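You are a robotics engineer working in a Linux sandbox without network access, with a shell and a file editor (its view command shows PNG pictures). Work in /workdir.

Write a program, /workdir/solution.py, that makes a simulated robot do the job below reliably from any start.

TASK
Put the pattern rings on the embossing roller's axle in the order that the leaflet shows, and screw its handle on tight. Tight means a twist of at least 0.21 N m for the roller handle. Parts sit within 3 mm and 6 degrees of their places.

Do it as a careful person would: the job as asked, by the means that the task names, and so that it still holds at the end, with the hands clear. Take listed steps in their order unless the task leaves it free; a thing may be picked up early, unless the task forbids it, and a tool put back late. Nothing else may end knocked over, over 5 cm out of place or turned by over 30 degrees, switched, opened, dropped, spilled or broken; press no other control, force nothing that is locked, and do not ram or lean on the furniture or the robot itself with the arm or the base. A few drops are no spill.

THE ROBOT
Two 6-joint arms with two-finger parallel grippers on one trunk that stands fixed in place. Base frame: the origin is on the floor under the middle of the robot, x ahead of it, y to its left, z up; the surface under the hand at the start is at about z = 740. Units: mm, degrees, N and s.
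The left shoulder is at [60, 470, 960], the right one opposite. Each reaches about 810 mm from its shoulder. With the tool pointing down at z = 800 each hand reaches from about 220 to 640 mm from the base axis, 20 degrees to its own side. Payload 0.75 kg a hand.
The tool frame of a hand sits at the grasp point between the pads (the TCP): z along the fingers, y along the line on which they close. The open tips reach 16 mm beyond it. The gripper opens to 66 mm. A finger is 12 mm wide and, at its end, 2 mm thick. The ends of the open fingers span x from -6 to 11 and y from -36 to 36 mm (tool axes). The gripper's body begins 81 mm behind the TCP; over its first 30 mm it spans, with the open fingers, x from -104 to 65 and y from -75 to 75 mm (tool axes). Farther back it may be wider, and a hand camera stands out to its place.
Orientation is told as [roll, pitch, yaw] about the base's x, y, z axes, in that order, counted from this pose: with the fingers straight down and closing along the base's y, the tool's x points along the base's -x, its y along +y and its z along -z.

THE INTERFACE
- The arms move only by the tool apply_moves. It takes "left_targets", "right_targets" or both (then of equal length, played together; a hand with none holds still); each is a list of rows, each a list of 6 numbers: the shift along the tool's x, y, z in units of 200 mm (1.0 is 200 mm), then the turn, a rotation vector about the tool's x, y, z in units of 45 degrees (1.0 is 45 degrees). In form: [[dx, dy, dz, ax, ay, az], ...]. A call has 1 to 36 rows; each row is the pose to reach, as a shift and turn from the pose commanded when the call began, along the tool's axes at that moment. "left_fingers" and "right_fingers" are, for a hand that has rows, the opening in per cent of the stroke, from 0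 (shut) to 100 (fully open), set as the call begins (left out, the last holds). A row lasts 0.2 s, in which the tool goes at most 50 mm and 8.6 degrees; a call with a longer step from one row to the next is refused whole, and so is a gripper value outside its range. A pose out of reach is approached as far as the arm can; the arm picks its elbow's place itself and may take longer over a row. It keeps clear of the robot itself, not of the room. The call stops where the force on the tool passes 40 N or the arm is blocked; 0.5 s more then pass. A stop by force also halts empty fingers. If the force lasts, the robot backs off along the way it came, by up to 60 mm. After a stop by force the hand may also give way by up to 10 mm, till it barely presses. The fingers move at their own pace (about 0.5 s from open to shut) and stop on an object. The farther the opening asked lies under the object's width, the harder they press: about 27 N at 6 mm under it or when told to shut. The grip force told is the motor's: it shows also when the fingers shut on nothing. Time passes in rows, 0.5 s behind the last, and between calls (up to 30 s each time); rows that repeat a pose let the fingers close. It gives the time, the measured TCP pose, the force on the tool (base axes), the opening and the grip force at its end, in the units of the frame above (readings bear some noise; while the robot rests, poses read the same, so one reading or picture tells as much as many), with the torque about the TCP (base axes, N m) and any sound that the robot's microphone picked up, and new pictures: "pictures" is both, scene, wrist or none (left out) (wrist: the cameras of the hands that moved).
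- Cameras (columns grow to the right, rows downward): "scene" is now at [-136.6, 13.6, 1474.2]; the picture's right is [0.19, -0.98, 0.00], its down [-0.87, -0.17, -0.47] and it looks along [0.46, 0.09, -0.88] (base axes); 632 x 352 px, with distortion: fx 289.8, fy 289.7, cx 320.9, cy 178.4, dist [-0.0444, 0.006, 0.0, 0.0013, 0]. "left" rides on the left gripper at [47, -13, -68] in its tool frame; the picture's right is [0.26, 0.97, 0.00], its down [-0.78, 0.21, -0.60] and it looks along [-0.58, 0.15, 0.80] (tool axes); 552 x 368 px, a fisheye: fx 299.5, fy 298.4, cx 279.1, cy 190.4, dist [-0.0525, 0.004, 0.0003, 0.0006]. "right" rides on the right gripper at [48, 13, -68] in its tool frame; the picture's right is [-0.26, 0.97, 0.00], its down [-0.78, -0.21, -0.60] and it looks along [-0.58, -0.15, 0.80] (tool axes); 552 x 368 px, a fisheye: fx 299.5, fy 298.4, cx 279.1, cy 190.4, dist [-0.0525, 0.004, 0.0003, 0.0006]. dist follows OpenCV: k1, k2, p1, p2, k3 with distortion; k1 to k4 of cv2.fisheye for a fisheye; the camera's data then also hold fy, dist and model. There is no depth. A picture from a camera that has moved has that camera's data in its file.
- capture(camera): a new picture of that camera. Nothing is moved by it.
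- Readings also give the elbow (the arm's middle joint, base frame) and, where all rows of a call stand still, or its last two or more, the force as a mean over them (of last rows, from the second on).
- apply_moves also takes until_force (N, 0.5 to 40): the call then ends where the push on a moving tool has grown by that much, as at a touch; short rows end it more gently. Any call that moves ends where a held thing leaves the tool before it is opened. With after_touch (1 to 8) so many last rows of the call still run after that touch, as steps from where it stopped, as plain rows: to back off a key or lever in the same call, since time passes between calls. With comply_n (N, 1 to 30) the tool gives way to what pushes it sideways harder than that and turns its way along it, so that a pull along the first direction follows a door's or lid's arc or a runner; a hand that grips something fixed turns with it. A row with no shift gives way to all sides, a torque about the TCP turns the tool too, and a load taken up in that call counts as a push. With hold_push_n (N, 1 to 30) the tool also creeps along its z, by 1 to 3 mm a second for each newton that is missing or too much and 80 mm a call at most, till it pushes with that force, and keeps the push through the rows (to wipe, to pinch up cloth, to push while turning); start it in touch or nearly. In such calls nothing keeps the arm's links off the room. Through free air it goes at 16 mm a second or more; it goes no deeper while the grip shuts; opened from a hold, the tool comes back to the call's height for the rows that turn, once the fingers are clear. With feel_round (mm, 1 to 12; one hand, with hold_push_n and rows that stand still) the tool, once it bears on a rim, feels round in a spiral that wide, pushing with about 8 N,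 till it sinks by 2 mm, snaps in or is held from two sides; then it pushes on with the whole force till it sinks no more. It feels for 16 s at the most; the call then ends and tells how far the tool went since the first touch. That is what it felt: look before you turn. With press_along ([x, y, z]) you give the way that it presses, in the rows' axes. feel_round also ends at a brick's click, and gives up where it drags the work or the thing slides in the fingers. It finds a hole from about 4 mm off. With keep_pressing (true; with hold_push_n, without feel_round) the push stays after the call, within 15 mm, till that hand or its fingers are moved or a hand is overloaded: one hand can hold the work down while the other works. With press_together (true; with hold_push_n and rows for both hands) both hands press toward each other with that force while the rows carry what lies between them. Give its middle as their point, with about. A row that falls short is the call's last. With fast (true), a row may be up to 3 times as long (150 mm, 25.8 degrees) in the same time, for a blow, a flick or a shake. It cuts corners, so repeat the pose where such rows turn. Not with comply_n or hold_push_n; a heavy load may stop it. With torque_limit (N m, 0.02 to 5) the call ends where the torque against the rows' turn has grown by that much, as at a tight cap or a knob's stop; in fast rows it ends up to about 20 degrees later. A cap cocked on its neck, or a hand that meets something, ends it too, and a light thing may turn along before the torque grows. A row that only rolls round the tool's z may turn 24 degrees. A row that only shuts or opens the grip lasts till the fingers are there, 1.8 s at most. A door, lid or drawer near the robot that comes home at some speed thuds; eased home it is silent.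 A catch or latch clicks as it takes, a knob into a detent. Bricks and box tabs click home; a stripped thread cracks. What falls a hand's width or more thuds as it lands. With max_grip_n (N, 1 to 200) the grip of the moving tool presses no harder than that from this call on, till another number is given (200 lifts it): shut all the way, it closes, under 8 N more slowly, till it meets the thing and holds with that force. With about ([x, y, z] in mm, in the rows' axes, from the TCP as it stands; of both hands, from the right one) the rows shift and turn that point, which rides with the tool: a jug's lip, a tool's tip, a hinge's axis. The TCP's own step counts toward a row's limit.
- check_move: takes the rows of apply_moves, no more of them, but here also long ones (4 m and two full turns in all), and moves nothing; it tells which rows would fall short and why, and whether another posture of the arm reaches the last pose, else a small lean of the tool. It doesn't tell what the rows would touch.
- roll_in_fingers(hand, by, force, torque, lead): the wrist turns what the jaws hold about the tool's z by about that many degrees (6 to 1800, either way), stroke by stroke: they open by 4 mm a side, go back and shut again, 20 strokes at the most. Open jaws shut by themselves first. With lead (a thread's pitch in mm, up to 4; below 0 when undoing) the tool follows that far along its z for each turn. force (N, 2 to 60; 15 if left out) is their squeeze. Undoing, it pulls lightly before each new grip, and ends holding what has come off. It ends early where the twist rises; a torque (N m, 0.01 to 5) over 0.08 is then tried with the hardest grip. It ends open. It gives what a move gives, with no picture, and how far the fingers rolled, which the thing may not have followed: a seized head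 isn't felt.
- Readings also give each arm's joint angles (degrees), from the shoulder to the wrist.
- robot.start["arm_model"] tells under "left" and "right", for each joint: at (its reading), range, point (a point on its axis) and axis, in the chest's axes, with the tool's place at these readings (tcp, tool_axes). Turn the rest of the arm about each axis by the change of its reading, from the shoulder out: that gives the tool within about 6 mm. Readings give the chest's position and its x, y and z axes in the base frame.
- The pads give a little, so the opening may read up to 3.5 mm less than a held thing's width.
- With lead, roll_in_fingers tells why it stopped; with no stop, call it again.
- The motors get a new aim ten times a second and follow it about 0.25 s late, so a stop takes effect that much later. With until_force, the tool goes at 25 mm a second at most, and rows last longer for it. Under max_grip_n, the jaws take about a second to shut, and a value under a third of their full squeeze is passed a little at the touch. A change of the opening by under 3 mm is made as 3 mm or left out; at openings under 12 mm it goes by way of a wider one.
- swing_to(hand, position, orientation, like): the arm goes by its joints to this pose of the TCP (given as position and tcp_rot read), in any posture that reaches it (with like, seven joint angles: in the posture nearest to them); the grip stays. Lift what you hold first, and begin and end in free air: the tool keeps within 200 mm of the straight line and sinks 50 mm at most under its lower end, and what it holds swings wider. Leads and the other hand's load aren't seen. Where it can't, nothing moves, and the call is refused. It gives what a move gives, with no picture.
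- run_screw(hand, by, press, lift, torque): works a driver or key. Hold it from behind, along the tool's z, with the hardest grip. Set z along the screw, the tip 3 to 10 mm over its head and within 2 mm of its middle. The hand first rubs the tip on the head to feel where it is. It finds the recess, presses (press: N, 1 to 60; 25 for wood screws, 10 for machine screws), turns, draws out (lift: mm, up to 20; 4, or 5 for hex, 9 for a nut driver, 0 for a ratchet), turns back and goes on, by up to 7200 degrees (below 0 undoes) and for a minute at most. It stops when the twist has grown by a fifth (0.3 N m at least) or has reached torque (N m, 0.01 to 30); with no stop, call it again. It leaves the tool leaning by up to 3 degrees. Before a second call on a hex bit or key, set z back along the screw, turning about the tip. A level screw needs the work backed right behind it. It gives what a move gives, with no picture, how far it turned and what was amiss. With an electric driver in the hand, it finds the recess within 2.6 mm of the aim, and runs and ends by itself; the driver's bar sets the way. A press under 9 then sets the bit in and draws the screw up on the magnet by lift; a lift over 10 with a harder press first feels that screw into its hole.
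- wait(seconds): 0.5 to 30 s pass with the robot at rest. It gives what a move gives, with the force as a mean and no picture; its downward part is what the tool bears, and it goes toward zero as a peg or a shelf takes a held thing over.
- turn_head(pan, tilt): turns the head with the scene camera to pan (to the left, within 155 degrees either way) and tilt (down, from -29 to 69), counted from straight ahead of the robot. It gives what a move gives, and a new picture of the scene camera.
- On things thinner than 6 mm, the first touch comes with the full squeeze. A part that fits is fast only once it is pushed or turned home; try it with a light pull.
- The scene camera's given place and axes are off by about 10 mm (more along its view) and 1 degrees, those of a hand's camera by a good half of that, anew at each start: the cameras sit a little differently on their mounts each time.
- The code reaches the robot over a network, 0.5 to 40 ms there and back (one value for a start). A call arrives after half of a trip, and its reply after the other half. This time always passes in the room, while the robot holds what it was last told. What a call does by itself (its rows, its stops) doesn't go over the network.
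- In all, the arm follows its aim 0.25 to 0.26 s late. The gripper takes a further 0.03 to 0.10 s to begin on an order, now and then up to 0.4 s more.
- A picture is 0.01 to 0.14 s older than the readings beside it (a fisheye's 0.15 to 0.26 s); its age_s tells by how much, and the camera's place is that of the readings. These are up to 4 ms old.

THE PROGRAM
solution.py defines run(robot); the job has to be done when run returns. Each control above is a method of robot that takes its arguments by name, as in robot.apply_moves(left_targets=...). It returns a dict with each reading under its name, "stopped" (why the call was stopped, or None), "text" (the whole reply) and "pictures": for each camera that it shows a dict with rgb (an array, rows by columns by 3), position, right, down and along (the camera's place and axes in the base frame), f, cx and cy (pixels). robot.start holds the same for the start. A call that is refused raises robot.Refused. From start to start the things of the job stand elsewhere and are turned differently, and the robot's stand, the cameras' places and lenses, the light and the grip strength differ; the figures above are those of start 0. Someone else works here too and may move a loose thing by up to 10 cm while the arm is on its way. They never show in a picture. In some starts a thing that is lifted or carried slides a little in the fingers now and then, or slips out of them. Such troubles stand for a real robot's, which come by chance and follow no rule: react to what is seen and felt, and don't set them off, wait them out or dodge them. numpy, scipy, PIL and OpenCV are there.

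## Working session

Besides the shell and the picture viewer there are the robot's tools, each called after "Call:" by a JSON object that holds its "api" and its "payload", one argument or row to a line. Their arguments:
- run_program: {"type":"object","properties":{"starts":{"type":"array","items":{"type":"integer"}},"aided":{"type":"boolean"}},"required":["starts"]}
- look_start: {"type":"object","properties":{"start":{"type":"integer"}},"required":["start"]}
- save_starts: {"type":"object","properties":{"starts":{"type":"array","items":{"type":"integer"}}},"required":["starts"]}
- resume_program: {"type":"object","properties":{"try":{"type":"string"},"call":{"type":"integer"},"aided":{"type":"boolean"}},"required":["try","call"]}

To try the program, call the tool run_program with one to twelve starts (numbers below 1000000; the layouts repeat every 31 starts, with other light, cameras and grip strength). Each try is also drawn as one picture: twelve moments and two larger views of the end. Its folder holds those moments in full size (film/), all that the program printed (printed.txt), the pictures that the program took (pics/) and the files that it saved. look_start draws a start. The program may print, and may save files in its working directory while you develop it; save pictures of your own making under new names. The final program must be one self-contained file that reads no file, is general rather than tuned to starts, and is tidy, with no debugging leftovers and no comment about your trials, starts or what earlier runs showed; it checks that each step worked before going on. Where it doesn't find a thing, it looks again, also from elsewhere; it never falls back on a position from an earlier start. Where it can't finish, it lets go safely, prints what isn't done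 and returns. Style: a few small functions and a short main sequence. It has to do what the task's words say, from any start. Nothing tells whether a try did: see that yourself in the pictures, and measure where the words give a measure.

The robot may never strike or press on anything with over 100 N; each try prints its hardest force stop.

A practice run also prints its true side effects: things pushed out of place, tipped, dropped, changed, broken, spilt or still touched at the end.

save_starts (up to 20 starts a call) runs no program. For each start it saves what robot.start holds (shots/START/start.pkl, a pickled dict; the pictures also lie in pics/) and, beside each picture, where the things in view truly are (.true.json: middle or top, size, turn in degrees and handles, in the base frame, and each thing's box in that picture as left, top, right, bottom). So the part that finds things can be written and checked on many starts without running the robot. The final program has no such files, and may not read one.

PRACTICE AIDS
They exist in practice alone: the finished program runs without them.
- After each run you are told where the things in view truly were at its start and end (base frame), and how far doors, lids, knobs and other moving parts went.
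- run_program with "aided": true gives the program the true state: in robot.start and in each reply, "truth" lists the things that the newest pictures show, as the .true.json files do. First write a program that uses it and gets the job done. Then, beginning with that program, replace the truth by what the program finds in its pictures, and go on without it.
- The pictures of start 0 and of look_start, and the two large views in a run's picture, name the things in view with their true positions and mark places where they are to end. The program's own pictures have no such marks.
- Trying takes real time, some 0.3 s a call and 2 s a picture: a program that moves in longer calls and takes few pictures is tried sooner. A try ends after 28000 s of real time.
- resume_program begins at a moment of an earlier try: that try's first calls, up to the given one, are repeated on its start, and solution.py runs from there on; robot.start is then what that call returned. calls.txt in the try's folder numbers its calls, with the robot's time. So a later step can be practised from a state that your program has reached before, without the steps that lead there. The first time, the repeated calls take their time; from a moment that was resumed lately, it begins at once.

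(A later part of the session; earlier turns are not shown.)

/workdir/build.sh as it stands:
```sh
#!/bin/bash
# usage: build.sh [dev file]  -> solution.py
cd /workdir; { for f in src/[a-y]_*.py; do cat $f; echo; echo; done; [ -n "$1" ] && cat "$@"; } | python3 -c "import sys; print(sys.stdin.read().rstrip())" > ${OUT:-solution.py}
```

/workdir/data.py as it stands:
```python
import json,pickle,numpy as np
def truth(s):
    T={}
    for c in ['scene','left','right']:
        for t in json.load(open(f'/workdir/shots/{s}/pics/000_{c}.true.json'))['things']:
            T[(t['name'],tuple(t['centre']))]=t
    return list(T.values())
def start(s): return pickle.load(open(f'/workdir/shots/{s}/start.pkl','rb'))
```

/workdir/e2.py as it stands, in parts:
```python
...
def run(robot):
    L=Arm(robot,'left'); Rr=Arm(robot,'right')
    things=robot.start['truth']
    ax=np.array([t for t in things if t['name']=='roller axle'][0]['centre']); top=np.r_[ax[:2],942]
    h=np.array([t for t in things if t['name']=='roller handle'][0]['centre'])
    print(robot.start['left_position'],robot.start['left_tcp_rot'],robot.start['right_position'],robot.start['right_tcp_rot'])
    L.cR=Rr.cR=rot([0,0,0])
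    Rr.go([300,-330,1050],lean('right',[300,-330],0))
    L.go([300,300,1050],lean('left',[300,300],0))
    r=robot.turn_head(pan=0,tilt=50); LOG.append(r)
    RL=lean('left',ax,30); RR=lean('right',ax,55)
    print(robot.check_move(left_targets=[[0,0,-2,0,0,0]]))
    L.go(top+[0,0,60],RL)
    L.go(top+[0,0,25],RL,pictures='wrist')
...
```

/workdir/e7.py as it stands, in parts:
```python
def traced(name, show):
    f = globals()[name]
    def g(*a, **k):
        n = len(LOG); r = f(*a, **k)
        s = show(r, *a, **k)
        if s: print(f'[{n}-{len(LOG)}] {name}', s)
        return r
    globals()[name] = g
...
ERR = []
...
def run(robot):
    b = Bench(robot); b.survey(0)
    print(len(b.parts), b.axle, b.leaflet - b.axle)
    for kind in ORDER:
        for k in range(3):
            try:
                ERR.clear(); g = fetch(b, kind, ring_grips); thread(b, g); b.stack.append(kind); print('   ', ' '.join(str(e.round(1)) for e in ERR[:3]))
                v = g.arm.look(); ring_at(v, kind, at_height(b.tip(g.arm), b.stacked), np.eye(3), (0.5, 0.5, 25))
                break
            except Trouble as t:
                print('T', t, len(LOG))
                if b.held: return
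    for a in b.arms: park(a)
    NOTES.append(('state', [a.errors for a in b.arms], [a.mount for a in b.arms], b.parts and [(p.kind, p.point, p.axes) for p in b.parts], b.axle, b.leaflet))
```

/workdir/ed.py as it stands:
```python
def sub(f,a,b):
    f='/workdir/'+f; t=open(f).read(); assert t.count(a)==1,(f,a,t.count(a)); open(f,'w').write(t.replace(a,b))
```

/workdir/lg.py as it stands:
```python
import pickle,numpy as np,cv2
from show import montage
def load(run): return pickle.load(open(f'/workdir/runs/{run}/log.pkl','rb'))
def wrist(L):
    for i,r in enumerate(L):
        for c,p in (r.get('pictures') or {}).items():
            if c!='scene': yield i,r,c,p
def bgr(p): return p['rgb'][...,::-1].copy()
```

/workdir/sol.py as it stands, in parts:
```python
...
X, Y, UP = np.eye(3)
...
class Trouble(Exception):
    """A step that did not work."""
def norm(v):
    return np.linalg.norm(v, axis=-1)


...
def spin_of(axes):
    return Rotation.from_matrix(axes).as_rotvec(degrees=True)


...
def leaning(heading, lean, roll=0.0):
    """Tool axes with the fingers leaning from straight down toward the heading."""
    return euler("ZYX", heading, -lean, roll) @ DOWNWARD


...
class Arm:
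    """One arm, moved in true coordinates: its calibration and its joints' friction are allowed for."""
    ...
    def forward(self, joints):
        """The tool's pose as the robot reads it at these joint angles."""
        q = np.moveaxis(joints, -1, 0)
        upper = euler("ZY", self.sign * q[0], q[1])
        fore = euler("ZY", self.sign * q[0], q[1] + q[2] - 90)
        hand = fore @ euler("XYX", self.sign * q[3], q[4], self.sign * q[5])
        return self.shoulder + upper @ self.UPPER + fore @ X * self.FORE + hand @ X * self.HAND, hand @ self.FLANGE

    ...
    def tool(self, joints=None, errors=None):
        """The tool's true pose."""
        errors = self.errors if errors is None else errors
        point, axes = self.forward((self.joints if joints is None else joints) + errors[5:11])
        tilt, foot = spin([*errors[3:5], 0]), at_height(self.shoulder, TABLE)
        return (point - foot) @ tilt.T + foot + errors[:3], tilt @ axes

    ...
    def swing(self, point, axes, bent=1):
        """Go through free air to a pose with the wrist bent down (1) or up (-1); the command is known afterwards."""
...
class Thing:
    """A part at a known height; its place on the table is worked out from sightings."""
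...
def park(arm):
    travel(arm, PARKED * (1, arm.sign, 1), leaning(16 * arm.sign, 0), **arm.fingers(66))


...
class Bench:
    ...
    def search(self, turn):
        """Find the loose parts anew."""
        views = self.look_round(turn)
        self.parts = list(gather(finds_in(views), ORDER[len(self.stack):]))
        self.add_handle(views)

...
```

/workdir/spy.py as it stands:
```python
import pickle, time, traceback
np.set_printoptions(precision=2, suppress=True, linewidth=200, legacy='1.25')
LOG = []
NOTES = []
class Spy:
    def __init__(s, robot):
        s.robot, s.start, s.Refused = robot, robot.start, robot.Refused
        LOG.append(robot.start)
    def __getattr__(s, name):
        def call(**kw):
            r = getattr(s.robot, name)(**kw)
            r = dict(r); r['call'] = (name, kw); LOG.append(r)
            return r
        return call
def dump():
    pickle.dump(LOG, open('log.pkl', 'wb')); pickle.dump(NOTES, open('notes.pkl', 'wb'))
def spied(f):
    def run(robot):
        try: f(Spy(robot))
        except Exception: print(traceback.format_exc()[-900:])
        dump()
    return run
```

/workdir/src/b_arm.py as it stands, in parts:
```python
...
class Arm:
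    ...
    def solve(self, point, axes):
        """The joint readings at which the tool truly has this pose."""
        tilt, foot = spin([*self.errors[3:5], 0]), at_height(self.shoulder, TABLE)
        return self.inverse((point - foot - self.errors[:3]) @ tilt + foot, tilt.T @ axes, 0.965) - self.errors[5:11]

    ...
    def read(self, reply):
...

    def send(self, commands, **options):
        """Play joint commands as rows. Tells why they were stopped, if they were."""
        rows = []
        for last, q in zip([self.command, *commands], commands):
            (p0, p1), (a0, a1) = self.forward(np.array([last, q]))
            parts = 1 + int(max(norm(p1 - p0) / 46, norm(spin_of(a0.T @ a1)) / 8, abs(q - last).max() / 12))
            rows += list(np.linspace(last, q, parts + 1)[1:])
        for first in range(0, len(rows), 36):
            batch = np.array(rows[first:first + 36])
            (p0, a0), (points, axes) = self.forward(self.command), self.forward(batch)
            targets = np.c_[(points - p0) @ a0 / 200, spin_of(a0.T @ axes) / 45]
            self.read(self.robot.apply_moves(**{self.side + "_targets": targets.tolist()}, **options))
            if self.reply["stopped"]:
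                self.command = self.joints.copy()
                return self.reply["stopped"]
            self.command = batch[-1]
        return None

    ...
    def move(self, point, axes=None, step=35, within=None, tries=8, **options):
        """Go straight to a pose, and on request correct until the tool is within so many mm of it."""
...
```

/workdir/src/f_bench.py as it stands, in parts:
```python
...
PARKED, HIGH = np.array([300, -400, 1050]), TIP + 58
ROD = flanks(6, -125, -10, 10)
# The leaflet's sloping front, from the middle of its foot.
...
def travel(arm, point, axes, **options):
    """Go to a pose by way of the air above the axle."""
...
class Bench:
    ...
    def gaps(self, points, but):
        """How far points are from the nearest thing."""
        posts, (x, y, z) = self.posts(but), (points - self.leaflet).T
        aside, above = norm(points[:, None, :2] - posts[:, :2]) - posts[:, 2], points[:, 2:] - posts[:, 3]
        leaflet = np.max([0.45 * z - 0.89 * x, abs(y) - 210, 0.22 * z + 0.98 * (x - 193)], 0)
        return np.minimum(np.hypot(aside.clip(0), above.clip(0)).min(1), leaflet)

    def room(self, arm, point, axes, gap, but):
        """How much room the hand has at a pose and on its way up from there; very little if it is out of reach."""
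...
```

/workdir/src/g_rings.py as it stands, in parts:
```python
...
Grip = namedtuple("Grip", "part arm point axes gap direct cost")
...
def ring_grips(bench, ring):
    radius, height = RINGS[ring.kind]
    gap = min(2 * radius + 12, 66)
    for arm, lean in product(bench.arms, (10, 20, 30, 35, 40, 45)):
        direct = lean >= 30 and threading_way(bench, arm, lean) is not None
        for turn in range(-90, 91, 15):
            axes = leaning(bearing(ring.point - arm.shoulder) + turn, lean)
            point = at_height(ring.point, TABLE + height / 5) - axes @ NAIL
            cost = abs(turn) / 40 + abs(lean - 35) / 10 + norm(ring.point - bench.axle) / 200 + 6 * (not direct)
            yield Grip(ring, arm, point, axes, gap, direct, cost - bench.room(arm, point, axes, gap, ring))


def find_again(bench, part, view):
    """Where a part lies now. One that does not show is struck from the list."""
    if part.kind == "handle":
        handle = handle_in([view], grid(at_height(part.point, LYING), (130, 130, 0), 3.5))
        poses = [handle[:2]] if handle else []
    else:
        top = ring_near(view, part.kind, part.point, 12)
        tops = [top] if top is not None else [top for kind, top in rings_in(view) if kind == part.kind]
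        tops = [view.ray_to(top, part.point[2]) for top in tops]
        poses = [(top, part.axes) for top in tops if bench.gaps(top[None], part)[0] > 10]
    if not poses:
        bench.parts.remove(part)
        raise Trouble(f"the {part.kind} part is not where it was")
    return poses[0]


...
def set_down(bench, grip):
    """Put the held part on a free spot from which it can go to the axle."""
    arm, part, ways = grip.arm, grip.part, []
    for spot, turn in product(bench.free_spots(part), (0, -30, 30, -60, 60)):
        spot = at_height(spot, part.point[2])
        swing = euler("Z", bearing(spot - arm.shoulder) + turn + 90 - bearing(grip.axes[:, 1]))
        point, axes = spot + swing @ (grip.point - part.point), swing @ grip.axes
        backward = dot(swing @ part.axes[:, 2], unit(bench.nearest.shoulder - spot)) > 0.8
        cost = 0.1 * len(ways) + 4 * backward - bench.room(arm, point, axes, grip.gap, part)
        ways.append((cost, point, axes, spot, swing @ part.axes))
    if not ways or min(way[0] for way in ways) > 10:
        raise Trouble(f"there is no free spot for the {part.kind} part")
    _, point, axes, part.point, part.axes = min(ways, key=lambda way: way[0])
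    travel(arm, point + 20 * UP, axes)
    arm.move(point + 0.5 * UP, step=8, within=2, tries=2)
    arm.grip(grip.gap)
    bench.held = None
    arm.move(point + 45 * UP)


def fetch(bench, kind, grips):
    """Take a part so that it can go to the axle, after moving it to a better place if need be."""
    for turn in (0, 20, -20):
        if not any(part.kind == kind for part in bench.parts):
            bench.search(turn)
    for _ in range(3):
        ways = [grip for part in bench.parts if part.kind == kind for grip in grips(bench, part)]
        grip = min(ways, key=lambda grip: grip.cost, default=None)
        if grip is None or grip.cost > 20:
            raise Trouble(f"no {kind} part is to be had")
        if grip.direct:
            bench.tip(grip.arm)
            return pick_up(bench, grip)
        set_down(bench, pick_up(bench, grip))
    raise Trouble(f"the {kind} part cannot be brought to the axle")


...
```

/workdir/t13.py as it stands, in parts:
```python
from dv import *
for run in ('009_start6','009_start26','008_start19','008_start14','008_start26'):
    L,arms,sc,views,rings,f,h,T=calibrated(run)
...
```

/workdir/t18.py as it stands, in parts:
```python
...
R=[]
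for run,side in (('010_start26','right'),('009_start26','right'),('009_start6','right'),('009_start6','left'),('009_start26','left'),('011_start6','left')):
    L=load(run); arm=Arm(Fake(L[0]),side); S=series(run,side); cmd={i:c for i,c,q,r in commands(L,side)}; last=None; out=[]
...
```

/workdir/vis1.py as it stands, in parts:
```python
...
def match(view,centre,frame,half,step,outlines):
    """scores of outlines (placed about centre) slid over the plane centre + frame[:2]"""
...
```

```bash
cd /workdir && python3 - <<'E'
from dv import *
L=load('014_start6')
for i in (199,201,204,209,246): print(i,L[i]['text'][:520].replace('\n',' | '),'\n')
print([k for k in L[201]]); print(L[199]['right_tcp_rot'])
import glob,re,collections
c=collections.Counter()
for run in ('008_start14','008_start19','008_start26','009_start6','009_start26','012_start6','014_start6'):
    for r in load(run)[1:]:
        for l in r['text'].split('\n'):
            if not re.match(r'^[\w ,]+: [-\[\d]',l): c[re.sub(r'-?\d+(\.\d+)?','N',l)[:200]]+=1
for k,v in c.most_common(14): print(v,k)
E
```

```text
199 clock: 325.3 | left_position: [303.2, 396.0, 1048.5] | left_tcp_rot: [-2.3, -1.7, -16.7] | left_wrist_force: [3.1, -2.1, 0.9] | left_moment: [-0.08, -0.07, -0.01] | left_gripper_width: 64.1 | left_grip_force: 0.0 | left_joint angles: [15.0, -20.8, 0.0, 113.5, 2.4, 85.8, -1.9] | left_elbow: [11.0, 482.9, 1262.0] | right_position: [270.3, -211.5, 804.8] | right_tcp_rot: [1.8, -33.5, 19.3] | right_wrist_force: [-0.5, 0.7, 2.7] | right_moment: [-0.05, -0.07, -0.08] | right_gripper_width: 60.8 | right_grip_force: 0.2 | right_joint angles: [63.4, 10. 

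201 clock: 326.8 | left_position: [303.0, 396.1, 1048.4] | left_tcp_rot: [-2.3, -1.7, -16.7] | left_wrist_force: [3.4, -1.9, 1.2] | left_moment: [-0.09, -0.1, -0.02] | left_gripper_width: 64.1 | left_grip_force: 0.2 | left_joint angles: [15.0, -20.9, 0.0, 113.5, 2.4, 85.8, -1.9] | left_elbow: [11.0, 482.9, 1262.0] | right_position: [270.3, -211.7, 804.4] | right_tcp_rot: [1.6, -33.5, 19.6] | right_wrist_force: [0.2, 1.6, 2.4] | right_moment: [-0.03, -0.04, -0.08] | right_gripper_width: 60.8 | right_grip_force: 0.2 | right_joint angles: [63.4, 11.0, 

204 clock: 330.0 | left_position: [302.7, 396.3, 1048.2] | left_tcp_rot: [-2.3, -1.6, -16.7] | left_wrist_force: [2.8, -1.2, -0.4] | left_moment: [-0.08, -0.08, 0.0] | left_gripper_width: 64.1 | left_grip_force: 0.0 | left_joint angles: [15.0, -20.9, 0.0, 113.6, 2.4, 85.8, -1.9] | left_elbow: [10.1, 483.1, 1262.0] | right_position: [269.2, -213.4, 802.0] | right_tcp_rot: [1.1, -33.2, 19.8] | right_wrist_force: [-0.2, -2.7, 1.4] | right_moment: [0.03, 0.08, 0.11] | right_gripper_width: 60.8 | right_grip_force: 0.1 | right_joint angles: [63.5, 11.4,  

209 clock: 335.4 | left_position: [302.4, 396.6, 1047.9] | left_tcp_rot: [-2.3, -1.6, -16.7] | left_wrist_force: [3.1, -1.2, 0.4] | left_moment: [-0.03, -0.05, 0.05] | left_gripper_width: 64.1 | left_grip_force: 0.0 | left_joint angles: [15.0, -21.0, 0.0, 113.6, 2.4, 85.9, -1.9] | left_elbow: [9.9, 482.9, 1261.0] | right_position: [267.6, -215.6, 802.3] | right_tcp_rot: [1.0, -32.9, 19.7] | right_wrist_force: [-1.9, -3.3, 2.2] | right_moment: [-0.06, -0.05, -0.1] | right_gripper_width: 60.8 | right_grip_force: 0.0 | right_joint angles: [63.6, 11.0, 

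246 clock: 414.4 | left_position: [301.2, 395.1, 1048.2] | left_tcp_rot: [-2.2, -1.5, -16.9] | left_wrist_force: [1.3, -0.7, 0.4] | left_moment: [-0.01, 0.05, 0.0] | left_gripper_width: 64.1 | left_grip_force: 0.0 | left_joint angles: [15.5, -21.0, 0.0, 113.6, 2.2, 86.0, -1.7] | left_elbow: [9.9, 484.0, 1261.1] | right_position: [473.8, -196.5, 1127.4] | right_tcp_rot: [26.1, 17.7, -1.0] | right_wrist_force: [-9.1, 1.1, -8.5] | right_moment: [2.22, -2.52, -2.05] | right_gripper_width: 65.9 | right_grip_force: 0.1 | right_joint angles: [21.5, 42.4,  

['stopped', 'text', 'clock', 'left_position', 'left_tcp_rot', 'left_wrist_force', 'left_moment', 'left_gripper_width', 'left_grip_force', 'left_joint angles', 'left_elbow', 'right_position', 'right_tcp_rot', 'right_wrist_force', 'right_moment', 'right_gripper_width', 'right_grip_force', 'right_joint angles', 'right_elbow', 'right hand out of reach, approached as far as the arm can', "right joints allow a turn about the tool's z of", 'chest position', 'chest axes', 'head pan, tilt', 'truth', 'pictures', 'call']
[1.8, -33.5, 19.3]
495 right joints allow a turn about the tool's z of: [N, N]
365 left joints allow a turn about the tool's z of: [N, N]
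3 right hand out of reach, approached as far as the arm can: row N (row N: the arm would meet the robot's body; short by N mm and N degrees)
2 right hand out of reach, approached as far as the arm can: row N (row N: joint N at its end (N is at the shoulder); short by N mm and N degrees)
```

```bash
cd /workdir && cat > e9.py <<'E'
@spied
def run(robot):
    arm = Arm(robot, 'right'); park(arm); arm.swing(*arm.tool())
    def check(poses):
        p0, a0 = arm.forward(arm.command)
        rows = [np.r_[(p - p0) @ a0 / 200, spin_of(a0.T @ a) / 45].tolist() for p, a in poses]
        return robot.check_move(right_targets=rows)
    r = check([(np.array([270, -211, z]), leaning(19, 35)) for z in (1000, 800, 760)]); print({k: v for k, v in r.items() if k != 'call'})
    r = check([(np.array([370, -211, z]), leaning(19, 15)) for z in (1000, 800, 760)]); print({k: v for k, v in r.items() if k != 'call'})
    import re
    for h, l, y in ((0, 0, -100), (0, 35, -100), (0, 35, 0), (0, 45, 0), (90, 0, 0), (90, 35, 0), (150, 0, 0), (60, 35, 0), (0, 0, -300)):
        out = []
        for x in range(130, 331, 20):
            r = check([(np.array([x, y, z]), leaning(h, l)) for z in (1000, 745)])
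            m = re.search(r"body; short by (\d+)", r['text']); out.append(745 + int(m[1]) if m else '?' if 'short' in r['text'] else '-')
        print(h, l, y, out)
E
./build.sh spy.py e9.py
```

```text
(no output)
```

Call:
{"api": "run_program", "payload": {
  "starts": [6],
  "aided": true
}}

```text
start 6: the program ran to its end; ended at 4 s after 103 calls; force stops 0; side effects: none; picture: runs/015_start6/film.png
truly, at the start (base frame, mm): guide ring middle [540.0, -6.0, 744.0], turned 102.0 degrees; spacer ring middle [362.0, -27.0, 745.0], turned 48.0 degrees; fluted ring middle [369.0, 211.0, 744.0], turned -149.0 degrees; ribbed ring middle [484.0, -192.0, 747.0], turned -92.0 degrees; beaded ring middle [502.0, 180.0, 745.0], turned -138.0 degrees; quilted ring middle [460.0, 79.0, 751.0], turned 123.0 degrees; beaded ring middle [285.0, -216.0, 745.0], turned -99.0 degrees; ribbed ring middle [341.0, -109.0, 747.0], turned -130.0 degrees; fluted ring middle [518.0, -355.0, 744.0], turned 150.0 degrees; spacer ring middle [281.0, 161.0, 745.0], turned -58.0 degrees; guide ring middle [494.0, -109.0, 744.0], turned 35.0 degrees; roller handle middle [386.0, -226.0, 754.0], turned 17.0 degrees; roller axle middle [440.0, -40.0, 845.0], turned -90.0 degrees; pink macaron box inner wall middle [362.0, -438.0, 741.0], turned to 0.0 degrees (shut 90.0, open 0.0); short pillar middle [396.0, 410.0, 796.0], turned -90.0 degrees; sugar rose middle [292.0, 410.0, 781.0], turned -90.0 degrees
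truly, at the end (base frame, mm): guide ring middle [540.0, -6.0, 744.0], turned 102.0 degrees; spacer ring middle [362.0, -27.0, 745.0], turned 48.0 degrees; fluted ring middle [369.0, 211.0, 744.0], turned -149.0 degrees; ribbed ring middle [484.0, -192.0, 747.0], turned -92.0 degrees; beaded ring middle [502.0, 180.0, 745.0], turned -138.0 degrees; quilted ring middle [460.0, 79.0, 751.0], turned 123.0 degrees; beaded ring middle [285.0, -216.0, 745.0], turned -99.0 degrees; ribbed ring middle [341.0, -109.0, 747.0], turned -130.0 degrees; fluted ring middle [518.0, -355.0, 744.0], turned 150.0 degrees; spacer ring middle [281.0, 161.0, 745.0], turned -58.0 degrees; guide ring middle [494.0, -109.0, 744.0], turned 35.0 degrees; roller handle middle [386.0, -226.0, 754.0], turned 17.0 degrees; roller axle middle [440.0, -40.0, 845.0], turned -90.0 degrees; pink macaron box inner wall middle [362.0, -438.0, 741.0], turned to 0.0 degrees (shut 90.0, open 0.0); pink macaron box wall top middle [362.0, -465.0, 741.0], turned to -0.0 degrees (shut 90.0, open 0.0); pink macaron box right front ear middle [266.0, -491.0, 741.0], turned to -0.0 degrees (shut 90.0, open 0.0)
truly, parts that move: pink macaron box inner wall turns from 90 (shut) to 0 (open) degrees: 0 at the start, 0 to 0 on the way, 0 at the end; pink macaron box wall top turns from 90 (shut) to 0 (open) degrees: -0 at the start, -0 to -0 on the way, -0 at the end; pink macaron box right front ear turns from 90 (shut) to 0 (open) degrees: -0 at the start, -0 to -0 on the way, -0 at the end
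d ring', 'centre': [502.0, 180.0, 745.0], 'size': [50.0, 50.0, 10.0], 'yaw': -138.0, 'tilt': 0, 'foot_top_z': [740.0, 750.0]}, {'name': 'quilted ring', 'centre': [460.0, 79.0, 751.0], 'size': [48.0, 48.0, 22.0], 'yaw': 123.0, 'tilt': 0, 'foot_top_z': [740.0, 762.0]}, {'name': 'beaded ring', 'centre': [285.0, -216.0, 745.0], 'size': [50.0, 50.0, 10.0], 'yaw': -99.0, 'tilt': 0, 'foot_top_z': [740.0, 750.0]}, {'name': 'ribbed ring', 'centre': [341.0, -109.0, 747.0], 'size': [48.0, 48.0, 15.0], 'yaw': -130.0, 'tilt': 0, 'foot_top_z': [740.0, 755.0]}, {'name': 'fluted ring', 'centre': [518.0, -355.0, 744.0], 'size': [50.0, 50.0, 9.0], 'yaw': 150.0, 'tilt': 0, 'foot_top_z': [740.0, 749.0]}, {'name': 'spacer ring', 'centre': [281.0, 161.0, 745.0], 'size': [36.0, 36.0, 10.0], 'yaw': -58.0, 'tilt': 0, 'foot_top_z': [740.0, 750.0]}, {'name': 'guide ring', 'centre': [494.0, -109.0, 744.0], 'size': [56.0, 56.0, 9.0], 'yaw': 35.0, 'tilt': 0, 'foot_top_z': [740.0, 749.0]}, {'name': 'roller handle', 'centre': [386.0, -226.0, 754.0], 'size': [28.0, 28.0, 54.0], 'yaw': 17.0, 'tilt': 92, 'foot_top_z': [739.0, 768.0]}, {'name': 'roller axle', 'centre': [440.0, -40.0, 845.0], 'size': [28.0, 28.0, 194.0], 'yaw': -90.0, 'tilt': 0, 'foot_top_z': [748.0, 942.0]}, {'name': 'pink macaron box inner wall', 'centre': [362.0, -438.0, 741.0], 'handles': [[362.0, -423.0, 741.0]], 'moves': 'turns', 'axis': [1.0, 0.0, 0.0], 'pivot': [362.0, -462.0, 741.0], 'now': 0.0, 'shut_open': [90.0, 0.0]}, {'name': 'pink macaron box wall top', 'centre': [362.0, -465.0, 741.0], 'moves': 'turns', 'axis': [1.0, 0.0, 0.0], 'pivot': [362.0, -469.0, 741.0], 'now': -0.0, 'shut_open': [90.0, 0.0]}, {'name': 'pink macaron box right front ear', 'centre': [266.0, -491.0, 741.0], 'handles': [[271.0, -468.0, 741.0]], 'moves': 'turns',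 'axis': [1.0, 0.0, 0.0], 'pivot': [266.0, -520.0, 741.0], 'now': -0.0, 'shut_open': [90.0, 0.0]}], 'pictures': {}}
0 0 -100 [854, 854, 854, 829, 766, 766, '-', '-', '-', '-', '-']
0 35 -100 [857, 857, 857, 839, 820, 812, 812, 808, '-', '-', '-']
0 35 0 [855, 856, 855, 839, 818, 809, 809, 805, '-', '-', '-']
0 45 0 [855, 855, 855, 840, 826, 825, 825, 823, 762, 754, '-']
90 0 0 [853, 853, 853, 853, 852, 807, 761, '-', '-', '-', '-']
90 35 0 [854, 854, 854, 854, 853, 821, 782, '-', '-', '-', '-']
150 0 0 [853, 853, 853, 853, 822, '-', '-', '-', '-', '-', '-']
60 35 0 [856, 856, 855, 855, 849, 828, 813, 776, '-', '-', '-']
0 0 -300 [854, 855, 855, 832, 768, 768, '-', '-', '-', '-', '-']
```

```bash
cd /workdir && python3 - <<'E'
from dv import *
L=load('015_start6')
for i in (3,4): print({k:v for k,v in L[i].items() if k not in('truth','call')})
import data
print([ (s,np.round(data.start(s)['chest position'],0).tolist()) for s in (0,3,7,12,20,30)])
for s in range(31):
    T=data.truth(s); a=[t for t in T if t['name']=='roller axle'][0]['centre']
    print(s,[(t['name'][:3],int(t['centre'][0]),int(t['centre'][1])) for t in T if t['centre'][0]<300 and ('ring' in t['name'] or 'handle' in t['name'])],end='; ')
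E
```

```text
{'stopped': None, 'text': "right hand would fall short: row 2, 3 (row 2: the arm would meet the robot's body; short by 9.0 mm and 0.0 degrees; no clear posture reaches the last pose from here; it does with the tool turned by [-5.0, 14.0, 0.0] degrees about the base axes)", 'right hand would fall short': "row 2, 3 (row 2: the arm would meet the robot's body; short by 9.0 mm and 0.0 degrees; no clear posture reaches the last pose from here; it does with the tool turned by [-5.0, 14.0, 0.0] degrees about the base axes)", 'pictures': {}}
{'stopped': None, 'text': 'every row is in reach', 'every row is in reach': '', 'pictures': {}}
[(0, [-0.0, -0.0, 960.0]), (3, [-0.0, 0.0, 960.0]), (7, [-0.0, -0.0, 960.0]), (12, [-0.0, 0.0, 960.0]), (20, [0.0, -0.0, 960.0]), (30, [-0.0, -0.0, 960.0])]
0 [('gui', 248, -30), ('flu', 280, 200)]; 1 []; 2 []; 3 []; 4 [('rib', 283, -246)]; 5 [('gui', 257, 31), ('gui', 276, 203)]; 6 [('bea', 285, -216), ('spa', 281, 161)]; 7 []; 8 []; 9 []; 10 [('spa', 281, 110)]; 11 []; 12 []; 13 []; 14 []; 15 [('spa', 263, 167), ('rib', 267, 59), ('gui', 292, -113)]; 16 [('rib', 295, -256)]; 17 []; 18 [('rib', 285, -210)]; 19 []; 20 []; 21 [('bea', 286, 193)]; 22 [('gui', 265, -44)]; 23 [('flu', 245, -10), ('bea', 232, 107)]; 24 [('spa', 251, 137), ('qui', 295, -27), ('gui', 269, -227)]; 25 [('bea', 271, 113), ('qui', 289, -75), ('flu', 250, -229), ('spa', 289, 38)]; 26 []; 27 [('spa', 276, 65), ('flu', 249, -172), ('spa', 263, 156)]; 28 [('flu', 250, 113)]; 29 [('bea', 294, 22), ('bea', 292, -287)]; 30 [('flu', 286, 92)]; 
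```

```bash
cd /workdir && python3 - <<'E'
from ed import sub
f='src/b_arm.py'
sub(f,'''    def send(self, commands, **options):''','''    def rows(self, commands):
        (p0, a0), (points, axes) = self.forward(self.command), self.forward(np.array(commands))
        return {self.side + "_targets": np.c_[(points - p0) @ a0 / 200, spin_of(a0.T @ axes) / 45].tolist()}

    def meets_body(self, point, axes):
        """Whether the robot's own body is in the way down to this pose."""
        path = [self.solve(point + rise * UP, axes) for rise in (240, -4)]
        return "body" in self.robot.check_move(**self.rows(path))["text"]

    def send(self, commands, **options):''')
sub(f,'''            batch = np.array(rows[first:first + 36])
            (p0, a0), (points, axes) = self.forward(self.command), self.forward(batch)
            targets = np.c_[(points - p0) @ a0 / 200, spin_of(a0.T @ axes) / 45]
            self.read(self.robot.apply_moves(**{self.side + "_targets": targets.tolist()}, **options))
            if self.reply["stopped"]:
                self.command = self.joints.copy()
                return self.reply["stopped"]
            self.command = batch[-1]
''','''            batch = rows[first:first + 36]
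            self.read(self.robot.apply_moves(**self.rows(batch), **options))
            stopped = self.reply["stopped"] or ("out of reach" if "out of reach" in self.reply["text"] else None)
            self.command = self.joints.copy() if stopped else batch[-1]
            if stopped:
                return stopped
''')
f='src/f_bench.py'
sub(f,'''        return np.minimum(np.hypot(aside.clip(0), above.clip(0)).min(1), leaflet)''','''        stand = norm((points - STAND)[:, ::2].clip(0))
        return np.min([np.hypot(aside.clip(0), above.clip(0)).min(1), leaflet, stand], 0)''')
sub(f,'''ROD = flanks''','''# The upper front edge of the robot's own stand.
STAND = np.array([180, 0, 830])
ROD = flanks''')
f='src/g_rings.py'
sub(f,'''(10, 20, 30, 35, 40, 45)''','''(0, 10, 20, 30, 35, 40, 45)''')
sub(f,'range(-90, 91, 15)','range(-120, 121, 15)')
sub(f,'''        ways = [grip for part in bench.parts if part.kind == kind for grip in grips(bench, part)]
        grip = min(ways, key=lambda grip: grip.cost, default=None)
        if grip is None or grip.cost > 20:
            raise Trouble(f"no {kind} part is to be had")
''','''        grip = easiest(grip for part in bench.parts if part.kind == kind for grip in grips(bench, part))
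''')
sub(f,'''def find_again(''','''def easiest(grips):
    for grip in sorted(grips, key=lambda grip: grip.cost):
        if grip.cost < 20 and not grip.arm.meets_body(grip.point, grip.axes):
            return grip
    raise Trouble("the hand has no way to the part's place")


def find_again(''')
sub(f,'''        cost = 0.1 * len(ways) + 4 * backward - bench.room(arm, point, axes, grip.gap, part)
        ways.append((cost, point, axes, spot, swing @ part.axes))
    if not ways or min(way[0] for way in ways) > 10:
        raise Trouble(f"there is no free spot for the {part.kind} part")
    _, point, axes, part.point, part.axes = min(ways, key=lambda way: way[0])
    travel(arm, point + 20 * UP, axes)
    arm.move(point + 0.5 * UP, step=8, within=2, tries=2)
    arm.grip(grip.gap)
    bench.held = None
    arm.move(point + 45 * UP)
''','''        cost = 0.1 * len(ways) + 4 * backward - bench.room(arm, point, axes, grip.gap, part)
        ways.append(Grip(Thing(part.kind, spot, swing @ part.axes), arm, point, axes, grip.gap, False, cost))
    there = easiest(ways)
    travel(arm, there.point + 20 * UP, there.axes)
    arm.move(there.point + 0.5 * UP, step=8, within=2, tries=2)
    arm.grip(grip.gap)
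    part.point, part.axes, bench.held = there.part.point, there.part.axes, None
    arm.move(there.point + 45 * UP)
''')
t=open('e7.py').read()
t=t.replace("print('   ', ' '.join(str(e.round(1)) for e in ERR[:3]))","pass").replace("if s: print(f'[{n}-{len(LOG)}] {name}', s)","if s: LINES.append(f'[{n}-{len(LOG)}] {name} {s}')").replace("def traced(","LINES = []; NOTES.append(('lines', LINES))\ndef traced(",1)
open('e7.py','w').write(t)
E
./build.sh spy.py e7.py
```

```text
(no output)
```

Call:
{"api": "run_program", "payload": {
  "starts": [6],
  "aided": true
}}

```text
start 6: the program ran to its end; ended at 300 s after 185 calls; force stops 0; side effects: none; picture: runs/016_start6/film.png
truly, at the start (base frame, mm): guide ring middle [540.0, -6.0, 744.0], turned 102.0 degrees; spacer ring middle [362.0, -27.0, 745.0], turned 48.0 degrees; fluted ring middle [369.0, 211.0, 744.0], turned -149.0 degrees; ribbed ring middle [484.0, -192.0, 747.0], turned -92.0 degrees; beaded ring middle [502.0, 180.0, 745.0], turned -138.0 degrees; quilted ring middle [460.0, 79.0, 751.0], turned 123.0 degrees; beaded ring middle [285.0, -216.0, 745.0], turned -99.0 degrees; ribbed ring middle [341.0, -109.0, 747.0], turned -130.0 degrees; fluted ring middle [518.0, -355.0, 744.0], turned 150.0 degrees; spacer ring middle [281.0, 161.0, 745.0], turned -58.0 degrees; guide ring middle [494.0, -109.0, 744.0], turned 35.0 degrees; roller handle middle [386.0, -226.0, 754.0], turned 17.0 degrees; roller axle middle [440.0, -40.0, 845.0], turned -90.0 degrees; pink macaron box inner wall middle [362.0, -438.0, 741.0], turned to 0.0 degrees (shut 90.0, open 0.0); short pillar middle [396.0, 410.0, 796.0], turned -90.0 degrees; sugar rose middle [292.0, 410.0, 781.0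], turned -90.0 degrees
truly, at the end (base frame, mm): guide ring middle [540.0, -6.0, 744.0], turned 102.0 degrees; fluted ring middle [441.0, -40.0, 825.0], turned -132.0 degrees; ribbed ring middle [484.0, -192.0, 747.0], turned -92.0 degrees; beaded ring middle [441.0, -39.0, 850.0], turned -130.0 degrees; quilted ring middle [453.0, 74.0, 751.0], turned 138.0 degrees; beaded ring middle [285.0, -216.0, 745.0], turned -99.0 degrees; ribbed ring middle [441.0, -40.0, 837.0], turned -120.0 degrees; fluted ring middle [518.0, -355.0, 744.0], turned 150.0 degrees; spacer ring middle [281.0, 161.0, 745.0], turned -58.0 degrees; guide ring middle [440.0, -39.0, 806.0], turned 14.0 degrees; roller handle middle [386.0, -226.0, 754.0], turned 17.0 degrees; roller axle middle [440.0, -40.0, 845.0], turned -90.0 degrees; leaflet middle [694.0, -26.0, 873.0], turned -90.0 degrees; pink macaron box inner wall middle [362.0, -438.0, 741.0], turned to 0.0 degrees (shut 90.0, open 0.0); pink macaron box wall top middle [362.0, -465.0, 741.0], turned to -0.0 degrees (shut 90.0, open 0.0); pink macaron box right front ear middle [266.0, -491.0, 741.0], turned to -0.0 degrees (shut 90.0, open 0.0)
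truly, parts that move: pink macaron box inner wall turns from 90 (shut) to 0 (open) degrees: 0 at the start, 0 to 0 on the way, 0 at the end; pink macaron box wall top turns from 90 (shut) to 0 (open) degrees: -0 at the start, -0 to -0 on the way, -0 at the end; pink macaron box right front ear turns from 90 (shut) to 0 (open) degrees: -0 at the start, -0 to -0 on the way, -0 at the end; pink macaron box front wall turns from 90 (shut) to 0 (open) degrees: -0 at the start, -0 to -0 on the way, -0 at the end
12 [435. -40. 942.] [ 165.   15. -202.]
T the left hand was stopped: stopped in row 6 (left hand): the held thing left the tool; the commanded pose is now the measured one 186
```

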